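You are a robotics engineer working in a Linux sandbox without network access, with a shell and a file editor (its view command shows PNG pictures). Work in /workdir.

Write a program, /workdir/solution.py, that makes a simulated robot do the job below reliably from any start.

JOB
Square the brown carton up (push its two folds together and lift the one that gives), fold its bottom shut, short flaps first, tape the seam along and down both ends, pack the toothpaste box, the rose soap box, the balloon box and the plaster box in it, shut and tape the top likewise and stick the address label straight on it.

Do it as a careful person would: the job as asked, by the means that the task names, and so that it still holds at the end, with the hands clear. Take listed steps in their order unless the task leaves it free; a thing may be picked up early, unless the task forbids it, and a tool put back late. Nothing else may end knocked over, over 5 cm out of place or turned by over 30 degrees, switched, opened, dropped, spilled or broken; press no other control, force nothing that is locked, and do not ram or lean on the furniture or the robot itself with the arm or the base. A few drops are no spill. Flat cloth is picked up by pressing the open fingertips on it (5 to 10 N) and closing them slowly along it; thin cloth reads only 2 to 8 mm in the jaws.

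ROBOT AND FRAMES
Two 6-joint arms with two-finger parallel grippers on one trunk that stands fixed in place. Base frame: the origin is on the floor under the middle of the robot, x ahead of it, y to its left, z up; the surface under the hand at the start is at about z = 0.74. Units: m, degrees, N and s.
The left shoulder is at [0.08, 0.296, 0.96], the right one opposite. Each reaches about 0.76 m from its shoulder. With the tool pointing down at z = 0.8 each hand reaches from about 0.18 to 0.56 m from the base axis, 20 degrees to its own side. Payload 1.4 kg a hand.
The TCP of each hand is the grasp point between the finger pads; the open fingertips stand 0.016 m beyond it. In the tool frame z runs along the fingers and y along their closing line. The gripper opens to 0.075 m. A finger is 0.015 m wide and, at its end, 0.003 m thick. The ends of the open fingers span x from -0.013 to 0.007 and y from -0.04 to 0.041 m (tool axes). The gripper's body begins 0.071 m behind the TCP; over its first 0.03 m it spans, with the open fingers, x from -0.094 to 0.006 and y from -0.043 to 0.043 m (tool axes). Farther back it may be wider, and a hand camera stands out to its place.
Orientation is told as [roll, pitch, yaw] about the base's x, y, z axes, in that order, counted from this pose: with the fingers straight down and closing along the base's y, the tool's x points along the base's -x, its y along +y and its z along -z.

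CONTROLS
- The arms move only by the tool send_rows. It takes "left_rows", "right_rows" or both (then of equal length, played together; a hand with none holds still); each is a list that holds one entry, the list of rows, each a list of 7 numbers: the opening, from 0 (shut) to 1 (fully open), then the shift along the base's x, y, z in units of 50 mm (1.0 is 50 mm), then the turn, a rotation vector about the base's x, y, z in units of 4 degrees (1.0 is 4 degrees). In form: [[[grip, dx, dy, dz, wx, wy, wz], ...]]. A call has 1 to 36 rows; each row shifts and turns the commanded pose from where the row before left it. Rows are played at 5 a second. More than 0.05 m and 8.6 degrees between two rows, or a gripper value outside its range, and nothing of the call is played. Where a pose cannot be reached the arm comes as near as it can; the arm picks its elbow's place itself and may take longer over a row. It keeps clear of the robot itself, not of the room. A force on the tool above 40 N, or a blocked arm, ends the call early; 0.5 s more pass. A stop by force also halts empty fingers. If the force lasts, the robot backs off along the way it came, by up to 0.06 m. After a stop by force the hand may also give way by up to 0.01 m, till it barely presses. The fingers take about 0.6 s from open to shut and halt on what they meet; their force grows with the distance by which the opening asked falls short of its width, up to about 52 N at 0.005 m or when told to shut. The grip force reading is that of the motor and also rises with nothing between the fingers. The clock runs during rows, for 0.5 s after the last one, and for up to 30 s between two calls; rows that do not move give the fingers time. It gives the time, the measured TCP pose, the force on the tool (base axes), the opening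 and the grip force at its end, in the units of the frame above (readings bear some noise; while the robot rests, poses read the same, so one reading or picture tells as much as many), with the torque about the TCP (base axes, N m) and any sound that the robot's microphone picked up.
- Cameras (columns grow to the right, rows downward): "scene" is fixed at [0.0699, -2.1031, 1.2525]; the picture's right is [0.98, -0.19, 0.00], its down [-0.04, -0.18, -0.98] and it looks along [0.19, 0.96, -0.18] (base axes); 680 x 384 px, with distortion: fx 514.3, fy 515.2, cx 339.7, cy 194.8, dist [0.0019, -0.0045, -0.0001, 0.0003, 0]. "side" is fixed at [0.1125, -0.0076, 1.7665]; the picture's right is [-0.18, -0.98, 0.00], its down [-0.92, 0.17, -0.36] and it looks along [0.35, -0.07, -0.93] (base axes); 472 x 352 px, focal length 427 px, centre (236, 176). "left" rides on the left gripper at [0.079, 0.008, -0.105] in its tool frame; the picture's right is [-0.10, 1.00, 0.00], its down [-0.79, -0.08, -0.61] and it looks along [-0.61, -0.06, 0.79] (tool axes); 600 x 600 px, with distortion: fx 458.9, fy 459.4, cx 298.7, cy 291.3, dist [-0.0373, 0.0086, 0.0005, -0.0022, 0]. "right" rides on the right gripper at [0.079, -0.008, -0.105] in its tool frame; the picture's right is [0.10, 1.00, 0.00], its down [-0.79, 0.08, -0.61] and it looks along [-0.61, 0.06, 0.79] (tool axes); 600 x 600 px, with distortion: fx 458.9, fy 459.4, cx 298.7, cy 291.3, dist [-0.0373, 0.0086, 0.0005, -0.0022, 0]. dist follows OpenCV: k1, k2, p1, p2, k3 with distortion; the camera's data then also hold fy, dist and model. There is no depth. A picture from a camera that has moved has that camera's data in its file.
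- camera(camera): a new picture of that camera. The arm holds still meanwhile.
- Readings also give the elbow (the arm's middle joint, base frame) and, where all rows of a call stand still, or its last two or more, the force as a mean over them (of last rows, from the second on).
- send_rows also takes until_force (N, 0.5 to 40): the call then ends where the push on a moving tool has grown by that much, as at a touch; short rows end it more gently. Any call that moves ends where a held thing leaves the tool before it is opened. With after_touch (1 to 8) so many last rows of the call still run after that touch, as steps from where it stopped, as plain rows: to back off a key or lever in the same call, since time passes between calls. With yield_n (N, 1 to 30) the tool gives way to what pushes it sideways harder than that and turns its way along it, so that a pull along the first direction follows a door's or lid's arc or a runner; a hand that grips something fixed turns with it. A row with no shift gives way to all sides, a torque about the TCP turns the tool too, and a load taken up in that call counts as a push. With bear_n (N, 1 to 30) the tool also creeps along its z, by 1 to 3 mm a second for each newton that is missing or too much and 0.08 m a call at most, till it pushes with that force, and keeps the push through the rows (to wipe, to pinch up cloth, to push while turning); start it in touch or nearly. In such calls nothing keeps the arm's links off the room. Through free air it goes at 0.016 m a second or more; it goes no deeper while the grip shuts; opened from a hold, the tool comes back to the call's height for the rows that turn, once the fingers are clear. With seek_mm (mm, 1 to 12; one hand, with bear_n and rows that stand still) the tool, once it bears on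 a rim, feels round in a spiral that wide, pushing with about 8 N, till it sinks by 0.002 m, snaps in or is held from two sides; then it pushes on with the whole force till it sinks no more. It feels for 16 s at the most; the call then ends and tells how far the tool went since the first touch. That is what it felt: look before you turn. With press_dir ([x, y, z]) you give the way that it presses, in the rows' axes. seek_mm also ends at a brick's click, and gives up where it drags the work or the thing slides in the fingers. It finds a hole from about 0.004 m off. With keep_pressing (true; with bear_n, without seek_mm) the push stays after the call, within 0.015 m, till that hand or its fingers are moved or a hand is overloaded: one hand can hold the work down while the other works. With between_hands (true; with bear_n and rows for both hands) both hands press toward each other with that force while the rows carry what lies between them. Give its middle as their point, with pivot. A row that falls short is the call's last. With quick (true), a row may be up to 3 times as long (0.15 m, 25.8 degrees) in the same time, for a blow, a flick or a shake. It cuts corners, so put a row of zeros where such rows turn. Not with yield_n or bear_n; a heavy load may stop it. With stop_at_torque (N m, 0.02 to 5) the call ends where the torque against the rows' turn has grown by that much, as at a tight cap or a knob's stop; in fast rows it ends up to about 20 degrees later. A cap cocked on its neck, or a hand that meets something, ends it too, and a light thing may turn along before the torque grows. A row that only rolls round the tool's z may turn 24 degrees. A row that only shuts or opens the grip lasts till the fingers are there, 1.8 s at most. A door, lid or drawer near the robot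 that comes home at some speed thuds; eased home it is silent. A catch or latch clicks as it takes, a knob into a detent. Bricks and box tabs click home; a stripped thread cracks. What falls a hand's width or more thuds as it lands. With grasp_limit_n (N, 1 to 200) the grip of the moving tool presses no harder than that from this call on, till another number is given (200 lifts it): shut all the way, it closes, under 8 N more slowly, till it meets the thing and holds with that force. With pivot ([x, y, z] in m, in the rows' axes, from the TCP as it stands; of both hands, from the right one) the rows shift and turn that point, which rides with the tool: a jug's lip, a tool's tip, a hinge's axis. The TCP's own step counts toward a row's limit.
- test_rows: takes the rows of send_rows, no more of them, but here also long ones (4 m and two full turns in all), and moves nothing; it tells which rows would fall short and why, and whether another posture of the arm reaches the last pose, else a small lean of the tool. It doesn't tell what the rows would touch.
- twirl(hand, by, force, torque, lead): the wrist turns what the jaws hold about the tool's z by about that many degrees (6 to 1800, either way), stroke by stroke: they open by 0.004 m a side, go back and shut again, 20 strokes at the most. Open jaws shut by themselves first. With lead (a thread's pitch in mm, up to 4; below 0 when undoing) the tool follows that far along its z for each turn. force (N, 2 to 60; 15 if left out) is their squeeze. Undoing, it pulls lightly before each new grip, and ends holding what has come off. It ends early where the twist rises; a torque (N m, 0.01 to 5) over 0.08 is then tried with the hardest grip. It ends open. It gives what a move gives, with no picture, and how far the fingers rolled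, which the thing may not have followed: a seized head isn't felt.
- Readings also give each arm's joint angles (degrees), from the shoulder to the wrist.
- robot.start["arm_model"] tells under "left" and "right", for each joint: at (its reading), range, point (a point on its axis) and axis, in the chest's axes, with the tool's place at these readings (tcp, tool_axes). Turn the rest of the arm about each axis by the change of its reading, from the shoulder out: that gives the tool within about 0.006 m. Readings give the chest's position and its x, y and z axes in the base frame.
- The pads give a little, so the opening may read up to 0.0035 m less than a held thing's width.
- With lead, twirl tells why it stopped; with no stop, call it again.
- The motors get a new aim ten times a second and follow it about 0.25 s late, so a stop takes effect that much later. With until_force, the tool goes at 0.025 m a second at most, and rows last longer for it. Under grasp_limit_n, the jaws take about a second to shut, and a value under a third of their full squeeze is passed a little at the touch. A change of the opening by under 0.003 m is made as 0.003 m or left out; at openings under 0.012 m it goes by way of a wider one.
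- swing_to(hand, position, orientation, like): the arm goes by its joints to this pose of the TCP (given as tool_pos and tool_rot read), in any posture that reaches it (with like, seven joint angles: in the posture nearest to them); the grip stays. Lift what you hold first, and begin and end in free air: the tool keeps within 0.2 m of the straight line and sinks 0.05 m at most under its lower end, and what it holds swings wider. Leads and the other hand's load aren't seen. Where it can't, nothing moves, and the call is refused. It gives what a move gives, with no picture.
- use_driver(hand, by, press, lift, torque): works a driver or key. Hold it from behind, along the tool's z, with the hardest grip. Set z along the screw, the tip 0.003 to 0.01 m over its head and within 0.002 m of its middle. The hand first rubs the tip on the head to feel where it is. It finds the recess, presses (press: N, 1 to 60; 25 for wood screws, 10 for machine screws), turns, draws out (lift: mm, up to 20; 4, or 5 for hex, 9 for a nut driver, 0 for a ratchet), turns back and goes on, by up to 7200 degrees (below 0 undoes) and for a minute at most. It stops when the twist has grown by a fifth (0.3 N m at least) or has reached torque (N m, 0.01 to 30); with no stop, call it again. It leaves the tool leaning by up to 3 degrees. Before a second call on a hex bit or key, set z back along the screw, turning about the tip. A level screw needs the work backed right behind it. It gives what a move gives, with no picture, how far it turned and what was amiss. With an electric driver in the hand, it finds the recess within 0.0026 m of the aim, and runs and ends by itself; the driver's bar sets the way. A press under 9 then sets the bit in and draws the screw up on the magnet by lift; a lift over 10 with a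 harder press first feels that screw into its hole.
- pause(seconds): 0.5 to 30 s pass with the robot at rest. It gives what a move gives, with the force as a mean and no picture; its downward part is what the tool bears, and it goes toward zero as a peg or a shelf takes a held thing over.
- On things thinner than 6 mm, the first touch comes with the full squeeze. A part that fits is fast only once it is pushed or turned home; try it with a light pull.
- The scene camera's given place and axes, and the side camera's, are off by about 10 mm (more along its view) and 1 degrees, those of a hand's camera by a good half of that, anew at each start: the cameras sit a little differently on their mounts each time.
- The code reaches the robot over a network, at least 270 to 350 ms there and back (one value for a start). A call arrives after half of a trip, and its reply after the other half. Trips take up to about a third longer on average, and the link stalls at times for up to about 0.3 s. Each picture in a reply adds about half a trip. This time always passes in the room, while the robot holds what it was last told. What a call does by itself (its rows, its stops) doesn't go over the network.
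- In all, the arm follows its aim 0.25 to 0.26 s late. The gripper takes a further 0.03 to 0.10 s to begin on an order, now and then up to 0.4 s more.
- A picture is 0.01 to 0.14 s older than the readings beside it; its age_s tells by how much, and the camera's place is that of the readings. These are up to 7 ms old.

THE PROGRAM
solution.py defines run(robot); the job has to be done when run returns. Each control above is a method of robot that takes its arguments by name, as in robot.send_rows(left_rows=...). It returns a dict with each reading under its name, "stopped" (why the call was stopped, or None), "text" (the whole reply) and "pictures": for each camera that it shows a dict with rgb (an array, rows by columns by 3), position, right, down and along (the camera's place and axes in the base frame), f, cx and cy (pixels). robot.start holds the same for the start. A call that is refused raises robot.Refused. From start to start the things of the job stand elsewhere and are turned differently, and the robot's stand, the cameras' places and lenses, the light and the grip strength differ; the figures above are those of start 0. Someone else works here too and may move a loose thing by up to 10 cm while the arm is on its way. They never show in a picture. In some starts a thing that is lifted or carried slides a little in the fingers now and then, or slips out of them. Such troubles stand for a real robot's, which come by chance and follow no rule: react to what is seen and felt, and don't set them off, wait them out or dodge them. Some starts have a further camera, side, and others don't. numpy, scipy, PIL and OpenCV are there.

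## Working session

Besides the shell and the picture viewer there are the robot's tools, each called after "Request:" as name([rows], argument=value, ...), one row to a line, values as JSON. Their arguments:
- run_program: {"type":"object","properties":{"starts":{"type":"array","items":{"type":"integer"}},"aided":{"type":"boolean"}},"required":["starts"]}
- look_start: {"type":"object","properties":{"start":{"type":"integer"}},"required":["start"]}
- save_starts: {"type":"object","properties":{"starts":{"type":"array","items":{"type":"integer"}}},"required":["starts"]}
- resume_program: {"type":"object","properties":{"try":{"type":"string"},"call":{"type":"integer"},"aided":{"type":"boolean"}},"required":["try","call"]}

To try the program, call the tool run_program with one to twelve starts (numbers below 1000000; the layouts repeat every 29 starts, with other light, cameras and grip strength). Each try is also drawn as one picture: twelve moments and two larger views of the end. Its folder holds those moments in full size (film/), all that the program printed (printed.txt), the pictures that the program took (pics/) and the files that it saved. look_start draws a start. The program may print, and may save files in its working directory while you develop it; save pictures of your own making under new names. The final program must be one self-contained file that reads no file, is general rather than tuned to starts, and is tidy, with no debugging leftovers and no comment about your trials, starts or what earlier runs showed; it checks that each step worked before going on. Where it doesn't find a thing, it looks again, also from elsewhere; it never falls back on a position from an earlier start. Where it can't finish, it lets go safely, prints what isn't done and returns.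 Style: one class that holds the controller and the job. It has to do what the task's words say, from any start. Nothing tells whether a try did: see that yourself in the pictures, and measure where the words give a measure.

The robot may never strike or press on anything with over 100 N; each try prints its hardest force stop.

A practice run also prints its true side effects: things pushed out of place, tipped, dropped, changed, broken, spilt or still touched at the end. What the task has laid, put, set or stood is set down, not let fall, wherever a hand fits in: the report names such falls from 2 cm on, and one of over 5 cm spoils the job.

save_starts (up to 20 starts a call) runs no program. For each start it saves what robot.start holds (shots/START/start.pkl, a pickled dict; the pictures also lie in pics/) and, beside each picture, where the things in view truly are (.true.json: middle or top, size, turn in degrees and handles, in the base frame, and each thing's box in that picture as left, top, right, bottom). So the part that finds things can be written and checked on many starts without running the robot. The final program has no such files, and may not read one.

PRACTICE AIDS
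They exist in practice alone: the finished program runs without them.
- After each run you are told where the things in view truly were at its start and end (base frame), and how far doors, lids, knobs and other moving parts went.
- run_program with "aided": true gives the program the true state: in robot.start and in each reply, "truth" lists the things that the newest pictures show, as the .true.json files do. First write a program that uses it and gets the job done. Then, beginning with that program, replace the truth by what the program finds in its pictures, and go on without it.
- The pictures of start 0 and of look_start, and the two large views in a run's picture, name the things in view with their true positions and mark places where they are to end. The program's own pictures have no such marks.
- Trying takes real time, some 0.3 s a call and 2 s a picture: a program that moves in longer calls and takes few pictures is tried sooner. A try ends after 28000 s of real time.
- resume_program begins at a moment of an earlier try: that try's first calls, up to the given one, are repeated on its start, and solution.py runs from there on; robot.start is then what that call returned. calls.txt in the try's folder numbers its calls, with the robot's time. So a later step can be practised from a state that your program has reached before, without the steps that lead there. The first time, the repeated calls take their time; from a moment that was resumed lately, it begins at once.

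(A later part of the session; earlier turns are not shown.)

```bash
cd /workdir; ls -la . dev tmp runs | head -120
```

```text
.:
total 64
drwxr-xr-x  8 agent agent  4096 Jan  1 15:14 .
drwxr-xr-x 22 root  root   4096 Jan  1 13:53 ..
drwxr-xr-x  2 agent agent  4096 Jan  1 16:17 dev
-rwxr-xr-x  1 agent agent   139 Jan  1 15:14 mk.sh
-rwxr-xr-x  1 agent agent   789 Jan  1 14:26 mont.py
drwxr-xr-x  2 agent agent  4096 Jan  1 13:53 pics
drwxr-xr-x 20 agent agent  4096 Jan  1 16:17 runs
drwxr-xr-x 34 agent agent  4096 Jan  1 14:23 shots
-rw-r--r--  1 agent agent 14045 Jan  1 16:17 solution.py
drwxr-xr-x  3 agent agent  4096 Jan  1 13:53 start0
drwxr-xr-x  2 agent agent  4096 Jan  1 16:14 tmp

dev:
total 72
drwxr-xr-x 2 agent agent 4096 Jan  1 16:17 .
drwxr-xr-x 8 agent agent 4096 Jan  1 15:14 ..
-rw-r--r-- 1 agent agent 1659 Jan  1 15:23 cam.py
-rw-r--r-- 1 agent agent 1214 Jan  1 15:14 e1.py
-rw-r--r-- 1 agent agent 1316 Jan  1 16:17 e10.py
-rw-r--r-- 1 agent agent 1548 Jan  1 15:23 e2.py
-rw-r--r-- 1 agent agent 1925 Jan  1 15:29 e3.py
-rw-r--r-- 1 agent agent  542 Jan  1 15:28 e4.py
-rw-r--r-- 1 agent agent 2011 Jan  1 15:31 e5.py
-rw-r--r-- 1 agent agent 2521 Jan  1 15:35 e6.py
-rw-r--r-- 1 agent agent 2392 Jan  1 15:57 e7.py
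-rw-r--r-- 1 agent agent   59 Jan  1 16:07 e8.py
-rw-r--r-- 1 agent agent  208 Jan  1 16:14 e9.py
-rw-r--r-- 1 agent agent 3768 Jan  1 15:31 kin.py
-rw-r--r-- 1 agent agent 5076 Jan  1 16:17 lib.py
-rw-r--r-- 1 agent agent 4682 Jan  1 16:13 st.py

runs:
total 80
drwxr-xr-x 20 agent agent 4096 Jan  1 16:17 .
drwxr-xr-x  8 agent agent 4096 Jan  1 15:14 ..
drwxr-xr-x  4 agent agent 4096 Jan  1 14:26 003_start0
drwxr-xr-x  4 agent agent 4096 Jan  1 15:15 004_start5
drwxr-xr-x  4 agent agent 4096 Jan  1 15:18 005_start3
drwxr-xr-x  4 agent agent 4096 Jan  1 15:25 006_start3
drwxr-xr-x  4 agent agent 4096 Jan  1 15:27 007_start3
drwxr-xr-x  4 agent agent 4096 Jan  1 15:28 008_start3
drwxr-xr-x  4 agent agent 4096 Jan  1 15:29 009_start22
drwxr-xr-x  4 agent agent 4096 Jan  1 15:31 010_start3
drwxr-xr-x  4 agent agent 4096 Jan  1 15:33 011_start3
drwxr-xr-x  4 agent agent 4096 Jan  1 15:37 012_start3
drwxr-xr-x  4 agent agent 4096 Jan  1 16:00 013_start3
drwxr-xr-x  4 agent agent 4096 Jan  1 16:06 014_start3
drwxr-xr-x  4 agent agent 4096 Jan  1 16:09 015_start3
drwxr-xr-x  4 agent agent 4096 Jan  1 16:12 016_start3
drwxr-xr-x  4 agent agent 4096 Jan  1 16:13 017_start3
drwxr-xr-x  4 agent agent 4096 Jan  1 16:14 018_start3
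drwxr-xr-x  4 agent agent 4096 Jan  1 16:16 019_start3
drwxr-xr-x  4 agent agent 4096 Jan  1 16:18 020_start3

tmp:
total 9784
drwxr-xr-x 2 agent agent    4096 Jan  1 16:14 .
drwxr-xr-x 8 agent agent    4096 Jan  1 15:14 ..
-rw-r--r-- 1 agent agent 3082295 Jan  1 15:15 a.png
-rw-r--r-- 1 agent agent 3119288 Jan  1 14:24 b.png
-rw-r--r-- 1 agent agent     397 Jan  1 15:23 g.py
-rw-r--r-- 1 agent agent 3766984 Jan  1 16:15 m.png
-rw-r--r-- 1 agent agent     752 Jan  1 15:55 o.py
-rw-r--r-- 1 agent agent    1411 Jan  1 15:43 s1.py
-rw-r--r-- 1 agent agent     669 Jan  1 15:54 s2.py
-rw-r--r-- 1 agent agent     822 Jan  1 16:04 s3.py
-rw-r--r-- 1 agent agent     523 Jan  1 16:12 s4.py
-rw-r--r-- 1 agent agent    4939 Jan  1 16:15 st.py
-rw-r--r-- 1 agent agent     801 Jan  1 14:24 tab.py
```

```bash
cd /workdir; cat dev/kin.py dev/lib.py dev/st.py dev/e10.py; grep -v '!!' runs/020_start3/printed.txt | head -100
```

```text
import numpy as np
from scipy.spatial.transform import Rotation as Rot
R0=np.diag([-1.,1,-1])
def rot(r,p,y): return Rot.from_euler('xyz',[r,p,y],degrees=True).as_matrix()@R0
def rpy(R): return Rot.from_matrix(R@R0).as_euler('xyz',degrees=True)
def about(ax,deg):
    ax=np.array(ax,float); return Rot.from_rotvec(ax/np.linalg.norm(ax)*np.radians(deg)).as_matrix()
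def unit(v): v=np.array(v,float); return v/np.linalg.norm(v)
def frame(z,x=None,y=None):
    z=unit(z)
    if x is not None:
        x=np.array(x,float); x=unit(x-z*(x@z)); y=np.cross(z,x)
    else:
        y=np.array(y,float); y=unit(y-z*(y@z)); x=np.cross(y,z)
    return np.column_stack([x,y,z])
LIM=np.array([[-148,173],[-88,118],[2,175],[-88,88],[2,178],[-118,118]],float)
def ik(h,p,R):
    """joint angles (deg) [yaw, shoulder, elbow, wpitch, wyaw, roll], margin (deg; <0 unreachable), link points"""
    sg=1 if h=='left' else -1
    B=np.array([0.06,0.3*sg,0.96])
    z=R[:,2]; W=np.asarray(p)-0.1664*z-0.044*R[:,0]
    d=W-B; az=np.arctan2(d[1],d[0]); er=np.array([np.cos(az),np.sin(az),0]); et=np.array([-er[1],er[0],0]); ez=np.array([0,0,1.])
    side=np.arcsin(np.clip(z@et,-1,1)); tp=np.arctan2(z@er,z@ez)
    if tp<-np.pi/2: tp+=2*np.pi
    a=np.sin(tp)*er+np.cos(tp)*ez
    P5=W-0.074*a; S=B+0.02*er; v=P5-S; r,hh=v@er,v@ez; D=np.hypot(r,hh)
    l1,l2=0.264,0.2522; off=np.arctan2(0.06,0.245)
    c=(D*D-l1*l1-l2*l2)/(2*l1*l2); over=max(0,D-(l1+l2))
    e=np.arccos(np.clip(c,-1,1))
    q2=np.arctan2(r,hh)-np.arctan2(l2*np.sin(e),l1+l2*np.cos(e)); q4=e+off; q5=tp-q2-q4
    n=np.cross(et,a)   # in-plane normal
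    x0=n; y0=np.cross(z,x0)
    roll=np.arctan2(R[:,0]@y0,R[:,0]@x0)
    q=np.degrees([-sg*az,q2,q4,q5,np.pi/2+sg*side,-sg*roll])
    m=min((q-LIM[:,0]).min(),(LIM[:,1]-q).min(),np.degrees(e)-8 if over==0 else -8-over*1000)
    E=S+l1*(np.sin(q2)*er+np.cos(q2)*ez)
    return q,m,(S,E,P5,W)

def fk(h,q):
    """TCP position, rotation, Jacobian (6x6, per radian)"""
    sg=1 if h=='left' else -1; q=np.radians(q); az=-sg*q[0]
    er=np.array([np.cos(az),np.sin(az),0]); et=np.array([-er[1],er[0],0]); ez=np.array([0,0,1.]); d=lambda t: np.sin(t)*er+np.cos(t)*ez
    B=np.array([0.06,0.3*sg,0.96]); S=B+0.02*er; E=S+0.264*d(q[1]); P5=E+0.2522*d(q[1]+q[2]-np.arctan2(0.06,0.245))
    a=d(q[1]+q[2]+q[3]); W=P5+0.074*a; n=np.cross(et,a); side=sg*(q[4]-np.pi/2); z=np.cos(side)*a+np.sin(side)*et
    roll=-sg*q[5]; x=np.cos(roll)*n+np.sin(roll)*np.cross(z,n); R=np.column_stack([x,np.cross(z,x),z]); p=W+0.1664*z+0.044*x
    ax=[-sg*ez,et,et,et,sg*np.cross(a,et),-sg*z]; pt=[B,S,E,P5,W,W]
    return p,R,np.array([np.r_[np.cross(u,p-o),u] for u,o in zip(ax,pt)]).T
KP=np.array([300,400,400,14,12,11.])
def loaded(h,p,R,F,at=None):
    """command that makes the tool rest at (p,R) while it pushes with F at the point 'at'"""
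    q=ik(h,p,R)[0]; J=fk(h,q)[2]; F=np.array(F,float); M=np.zeros(3) if at is None else np.cross(at-p,F)
    return fk(h,q+np.degrees(J.T@np.r_[F,M]/KP))[:2]
if __name__=='__main__':
    for h,p,r,j in [('left',[0.3132,0.2416,1.0173],[0.2,-0.1,0],[11.3,7.2,88.3,84.4,90.3,11.3]),('right',[0.2835,-0.4263,0.955],[-0.6,0,-0.2],[-25.0,5.3,104.7,69.8,90.5,-24.8]),('left',[0.4498,0.0505,1.0001],[-0.1,-34.7,-9.6],[35.8,22.1,77.1,49.0,104.4,22.0]),('right',[0.4736,-0.3789,0.8918],[0,-30,-80],[-4.8,29.4,87.9,53.8,119.0,72.8]),('left',[0.4993,0.2473,0.8503],[0,-50,32.3],[16.5,23.2,118.2,0,125.1,36.3])]:
        print(np.round(ik(h,p,rot(*r))[0],1),j)
        q=ik(h,p,rot(*r))[0]; P,R,J=fk(h,q); assert np.allclose(P,p,atol=1e-6) and np.allclose(R,rot(*r),atol=1e-6)
        for i in range(6):
            dq=np.zeros(6); dq[i]=1e-4; P2,R2,_=fk(h,q+dq); assert np.allclose(np.r_[P2-P,Rot.from_matrix(R2@R.T).as_rotvec()]/np.radians(1e-4),J[:,i],atol=1e-3),i
import pickle, re, time
class Arm:
    dbg=False; quiet=False
    def __init__(s,robot):
        s.r=robot; s.last=robot.start; s.truth={}
        s.cmd={h:s.pose(h) for h in ('left','right')}
        s.g={h:min(1,s.last[h+'_gripper_width']/0.075) for h in ('left','right')}
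        s.upd(robot.start)
    def upd(s,rep):
        for t in rep.get('truth') or []: s.truth[t['name']]=t
        s.fresh=[t['name'] for t in rep.get('truth') or []]
    def pose(s,h): return np.array(s.last[h+'_tool_pos']), rot(*s.last[h+'_tool_rot'])
    def force(s,h): return np.array(s.last[h+'_force'])
    def play(s,paths,tag='',**kw):
        """paths: hand -> list of (p,R,g), equal lengths"""
        n=len(next(iter(paths.values())))
        for i in range(0,n,36):
            a={}
            for h,P in paths.items():
                p0,Ra=s.cmd[h]; rows=[]
                for p,R,g in P[i:i+36]:
                    if ik(h,p,R)[1]<0: print('  !! unreachable',h,np.round(p,3),np.round(rpy(R)),np.round(ik(h,p,R)[0]))
                    rows.append([float(g),*map(float,(p-p0)/0.05),*map(float,Rot.from_matrix(R@Ra.T).as_rotvec(degrees=True)/4)]); p0,Ra=p,R
                a[h+'_rows']=[rows]; s.cmd[h]=(p0,Ra); s.g[h]=g
            rep=s.r.send_rows(**a,**kw); s.last=rep; s.upd(rep)
            if rep['stopped']:
                for h in paths: s.cmd[h]=s.pose(h)
                break
        for h in paths:
            if s.quiet: break
            q,Rq=s.pose(h); p,R=s.cmd[h]
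            print(f"{rep['clock']:.1f} {tag} {h[0]} at",np.round(q,4),np.round(rpy(Rq)).astype(int),'err',np.round((q-p)*1000,1),'F',rep[h+'_force'],'w',rep[h+'_gripper_width'])
            if s.dbg and not rep['stopped']:
                qm=np.delete(rep[h+'_joint angles'],2); print('      dq',np.round(ik(h,p,R)[0]-ik(h,q,Rq)[0],1),'tau',np.round(-fk(h,qm)[2].T@np.r_[rep[h+'_force'],rep[h+'_wrist_torque']],2))
        if rep['stopped']: print('   STOP',rep['stopped'][:150])
        for l in rep['text'].split('\n'):
            if not re.match(r"(stops so|clock|left_|right_|chest|left joints|right joints|stopped)",l): print('   >>',l[:300])
        return rep
    def go(s,left=None,right=None,v=0.03,w=8,tag='',n=None,**kw):
        """each: (p,R,g) or list of them; None entries keep the present value"""
        T={h:(t if isinstance(t,list) else [t]) for h,t in (('left',left),('right',right)) if t is not None}
        cur={h:(*s.cmd[h],s.g[h]) for h in T}; paths={h:[] for h in T}
        for k in range(max(len(t) for t in T.values())):
            seg={}; m=n or 1
            for h in T:
                t=list(T[h][min(k,len(T[h])-1)])+[None,None]
                p=cur[h][0] if t[0] is None else np.array(t[0],float); R=cur[h][1] if t[1] is None else t[1]; g=cur[h][2] if t[2] is None else t[2]
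                wv=Rot.from_matrix(R@cur[h][1].T).as_rotvec(); seg[h]=(p,R,g,wv)
                m=max(m,int(np.ceil(np.linalg.norm(p-cur[h][0])/v-1e-6)),int(np.ceil(np.degrees(np.linalg.norm(wv))/w-1e-6)))
            for h in T:
                p,R,g,wv=seg[h]
                for i in range(1,m+1): paths[h].append((cur[h][0]+(p-cur[h][0])*i/m,Rot.from_rotvec(wv*i/m).as_matrix()@cur[h][1],g))
                cur[h]=(p,R,g)
        return s.play(paths,tag,**kw)
    def pic(s,*cs):
        for c in cs:
            rep=s.r.camera(camera=c); s.upd(rep)
        return rep['pictures'][c]
    def tr(s,*keys):
        out=[]
        for n in s.fresh:
            t=s.truth[n]
            if any(k in n for k in keys):
                m=n.replace('brown carton','C')
                out.append(f"{m}:{t['now']:.1f}" if 'now' in t else f"{m}:{t.get('centre',t.get('top'))} y{t.get('yaw')} t{t.get('tilt')}")
        print('   T',' | '.join(out))
    def swing(s,left=None,right=None,tag='',speed=1.0,**kw):
        """joint-space move; each: (p,R,g) or list"""
        T={h:(t if isinstance(t,list) else [t]) for h,t in (('left',left),('right',right)) if t is not None}
        q={h:ik(h,*s.cmd[h])[0] for h in T}; g={h:s.g[h] for h in T}; paths={h:[] for h in T}
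        for k in range(max(len(t) for t in T.values())):
            q1={}; m=1
            for h in T:
                t=list(T[h][min(k,len(T[h])-1)])+[None]; q1[h]=ik(h,t[0],t[1])[0]
                if t[2] is not None: g[h]=t[2]
                P=[fk(h,q[h]+(q1[h]-q[h])*f) for f in np.linspace(0,1,11)]
                m=max(m,int(np.ceil(10*max(max(np.linalg.norm(a[0]-b[0])/0.04,np.degrees(Rot.from_matrix(a[1]@b[1].T).magnitude())/8) for a,b in zip(P,P[1:]))/speed)))
            for h in T:
                paths[h]+=[(*fk(h,q[h]+(q1[h]-q[h])*i/m)[:2],g[h]) for i in range(1,m+1)]; q[h]=q1[h]
        return s.play(paths,tag,**kw)
ez=np.array([0,0,1.])
def hv(a): a=np.radians(a); return np.array([np.cos(a),np.sin(a),0])
def look(at,az,el,d,off=22):
    """tool pose whose camera sees 'at' from distance d, looking toward azimuth az, el degrees below level"""
    R=rot(0,-(90-el-off),az); ray=hv(az)*np.cos(np.radians(el))-ez*np.sin(np.radians(el))
    return np.array(at)-ray*d-R@np.array([.079,0,-.105]),R
def square(c,robot,top=141):
    c.pic('side')
    t=c.truth['brown carton inside']; u=hv(t['yaw']+180); v=np.cross(u,ez)
    O=np.array(t['top'])+0.045*v; O[2]=0.74
    P=lambda U,V,Z: O+U*u+V*v+Z*ez
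    yaw=t['yaw']+90
    def tip(h,p,R,F=0,D=0):
        a,b=loaded(h,p-0.016*R[:,2],R,F*u*(1 if h=='right' else -1)-D*ez,p); return a,b,0
    def zt(h): p,R=c.pose(h); return (p+0.016*R[:,2])[2]-0.74
    RL=lambda r: about(v,-r)@rot(0,-15,yaw); RR=lambda r: about(v,r)@rot(0,-15,yaw)
    rl,rr=20,2
    c.swing(left=tip('left',P(0.135,-0.01,0.10),RL(rl)),right=tip('right',P(-0.305,-0.01,0.10),RR(rr)))
    c.go(left=tip('left',P(0.135,-0.01,0.015),RL(rl)),right=tip('right',P(-0.305,-0.01,0.015),RR(rr)))
    c.go(left=tip('left',P(0.135,-0.01,-0.01),RL(rl)),until_force=5,v=0.003); zl=zt('left')
    c.go(right=tip('right',P(-0.305,-0.01,-0.01),RR(rr)),until_force=5,v=0.003); zr=zt('right'); print(zl,zr)
    c.go(left=tip('left',P(0.126,-0.01,zl),RL(rl),0,0),right=tip('right',P(-0.296,-0.01,zr),RR(rr),0,0),v=0.01)
    def fold(th,sh,F,D=0):
        r=np.radians(th); a=np.interp(th,[0,85,108],[12,18,42]); d=np.interp(th,[0,45,108,150],[.008,.015,.015,.004])
        return tip('right',P(-0.123-0.17*np.cos(r)-.0035*np.sin(r)-sh-d*np.sin(np.radians(a)),-0.01,zr+.002+0.17*np.sin(r)-d*np.cos(np.radians(a))),RR(14-a),F,D)
    for F in (8,18):
        c.go(left=tip('left',P(0.123,-0.01,zl),RL(rl),F,4),right=tip('right',P(-0.293,-0.01,zr),RR(rr),F,0),v=0.008,w=3,tag=f'F{F}')
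    for th,F in ((6,18),(12,16),(20,13),(30,9),(45,6),(60,4),(72,3)):
        c.go(left=tip('left',P(0.123,-0.01,zl),RL(rl),F,3),right=fold(th,0,F,F*np.sin(np.radians(th))*.4),v=0.008,w=3,tag=f'th{th}'); c.tr('right wall','inside')
    lean=lambda th,sh,roll: tip('left',P(0.126-sh-.03/np.tan(np.radians(th)),-0.01,zl+.03),RL(roll),2)
    c.go(left=lean(72,0,rl),v=.005); c.tr('right wall','inside')
    for th,sh,roll in ((75,.05,22),(85,.1,32),(95,.13,40),(108,.14,48)):
        c.go(left=lean(th,sh,roll),right=fold(th,sh,2,1),v=0.008,w=3,tag=f'th{th}'); c.tr('right wall','inside')
    c.pic('side')
    c.go(left=[tip('left',P(0.05,-0.01,zl+0.07),RL(48)),tip('left',P(0.16,-0.01,0.15),RL(20))]); c.tr('right wall','inside')
    for th in (120,132,top):
        c.go(right=fold(th,sh,0,2),v=0.008,w=3,tag=f'th{th}'); c.tr('right wall','inside')
    c.pic('side')
    c.go(right=[fold(th,sh,0) for th in (120,100,80)],v=0.01); c.tr('right wall','inside')
    c.go(right=tip('right',P(-0.3,-0.01,0.23),RR(0))); c.pic('side'); c.tr('right wall','inside')
SG={'left':1,'right':-1}
def squeeze(h,C,u,th,be,gap,F=0,lift=0):
    """hand pose with the open tips on the end wall; C = point between the hands"""
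    f=np.cross(u,ez); t=np.radians(th); b=np.radians(be); e=f*np.cos(t)-ez*np.sin(t); out=u*SG[h]
    z=e*np.cos(b)-out*np.sin(b); R=frame(z,x=-e*np.sin(b)-out*np.cos(b)); p=C+out*(.1235+gap)+.005*R[:,0]*-1
    return (*loaded(h,p-0.016*z,R,-out*F+ez*lift,p),.72)
def both(f): return {h:f(h) for h in SG}
def turn(c,C0,u0,C1,u1,far,low,off=(.02,.025),F=13):
    """quarter turn: the near face comes up. C0, C1: wall centre before and after; far, low: extent of the carton"""
    f0=np.cross(u0,ez); f1=np.cross(u1,ez)
    def way(th,b0,b1):
        out=[]
        for k,lift in [(0,0),(0,.015)]+[(k,.02) for k in (.1,.2,.35,.5,.65,.8,.9)]+[(1,.008),(1,0)]:
            u=unit(u0+(u1-u0)*k); f=np.cross(u,ez); co,si=np.cos(k*np.pi/2),np.sin(k*np.pi/2)
            p=C0+(C1-C0)*k; p[2]=.74+far*si+low*co+lift
            out.append((p-off[0]*(f*co-ez*si)+off[1]*(ez*co+f*si),u,th+90*k,b0+(b1-b0)*k))
        return out
    m,th,b0,b1=max((min(ik(h,*squeeze(h,*w,g,f)[:2])[1] for h in SG for w,g,f in [(w,0,F) for w in W]+[(W[0],.025,0),(W[-1],.02,0)])-.05*(b0+b1),th,b0,b1) for th in range(8,33,4) for b0 in (35,50) for b1 in (35,50) for W in [way(th,b0,b1)])
    print('turn',m+.05*(b0+b1),th,b0,b1); W=way(th,b0,b1)
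    c.swing(**both(lambda h: squeeze(h,W[0][0]+.08*ez,*W[0][1:],.04)))
    c.go(**both(lambda h: squeeze(h,*W[0],.025)))
    c.go(**both(lambda h: [squeeze(h,*W[0],0),squeeze(h,*W[0],0,F)]),v=.008); c.tr('right wall','left wall')
    c.go(**both(lambda h: [squeeze(h,*w,0,F,.5) for w in W[1:6]]),v=.015,w=5); c.pic('side'); c.tr('right wall','left wall','inside')
    c.go(**both(lambda h: [squeeze(h,*w,0,F,.5) for w in W[6:-1]]),v=.015,w=5); c.pic('side'); c.tr('right wall','left wall','inside')
    c.go(**both(lambda h: squeeze(h,*W[-1],0,F)),v=.004); c.tr('right wall','left wall','inside')
    c.go(**both(lambda h: [squeeze(h,*W[-1],0),squeeze(h,*W[-1],.02)]),v=.008)
    c.go(**both(lambda h: squeeze(h,W[-1][0]+.08*ez,u1,th+65,b1,.06))); c.pic('side'); c.tr('carton')
def run(robot):
    c=Arm(robot); c.quiet=True
    for b0,b1,F,th in ((50,50,13,18),(58,58,13,18),(40,40,13,18),(30,30,10,20),(50,35,7,18)):
        c.pic('side'); a,b=[np.array(c.truth['brown carton %s wall'%h]['centre']) for h in SG]
        C0=(a+b)/2; u=unit((a-b)*[1,1,0]); f=np.cross(u,ez); C1=np.array([.45,-.1,C0[2]])
        def w(k,lift):
            co,si=np.cos(k*np.pi/2),np.sin(k*np.pi/2); p=C0+(C1-C0)*min(1,k*4); p[2]=.74+.135*si+.089*co+lift
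            return p-.005*(f*co-ez*si)+.02*(ez*co+f*si),u,th+90*k,b0+(b1-b0)*k
        c.swing(**both(lambda h: squeeze(h,*w(0,.08),.04))); c.go(**both(lambda h: squeeze(h,*w(0,0),.025)))
        c.go(**both(lambda h: [squeeze(h,*w(0,0),0),squeeze(h,*w(0,0),0,F)]),v=.008); out=[]
        for k in (0,.1,.2,.35,.5,.25,0):
            c.go(**both(lambda h: squeeze(h,*w(k,.02),0,F,.5)),v=.012,w=4); c.pic('side')
            out.append((k,[round(c.truth['brown carton %s wall'%h]['centre'][2]-(.76+.135*np.sin(k*np.pi/2)+.089*np.cos(k*np.pi/2)),3) for h in SG],round(c.force('left')[1])))
            if abs(c.force('left')[1])<3: break
        else: c.go(**both(lambda h: squeeze(h,*w(0,0),0,F)),v=.008)
        print(b0,b1,F,str(out).replace('np.float64',''))
        c.go(**both(lambda h: [squeeze(h,*w(k,.02 if k else 0),.03),squeeze(h,*w(0,.08),.04)]))
50 50 13 [(0, [(-0.003), (-0.002)], 10), (0.1, [(-0.004), (-0.004)], 10), (0.2, [(-0.058), (0.019)], 2)]
58 58 13 [(0, [(-0.002), (-0.003)], 9), (0.1, [(-0.002), (-0.004)], 8), (0.2, [(-0.057), (-0.044)], 8), (0.35, [(-0.079), (-0.053)], 2)]
   >> left hand out of reach, approached as far as the arm can: row 3 (row 3: joint 4 at its end (1 is at the shoulder); short by 0.027 m and 0.0 degrees)
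40 40 13 [(0, [(-0.02), (-0.02)], 11), (0.1, [(-0.041), (-0.028)], 8), (0.2, [(-0.059), (-0.06)], 0)]
30 30 10 [(0, [(-0.02), (-0.02)], 9), (0.1, [(-0.047), (-0.027)], 1)]
50 35 7 [(0, [(-0.019), (-0.023)], 5), (0.1, [(-0.011), (-0.042)], 2)]
```

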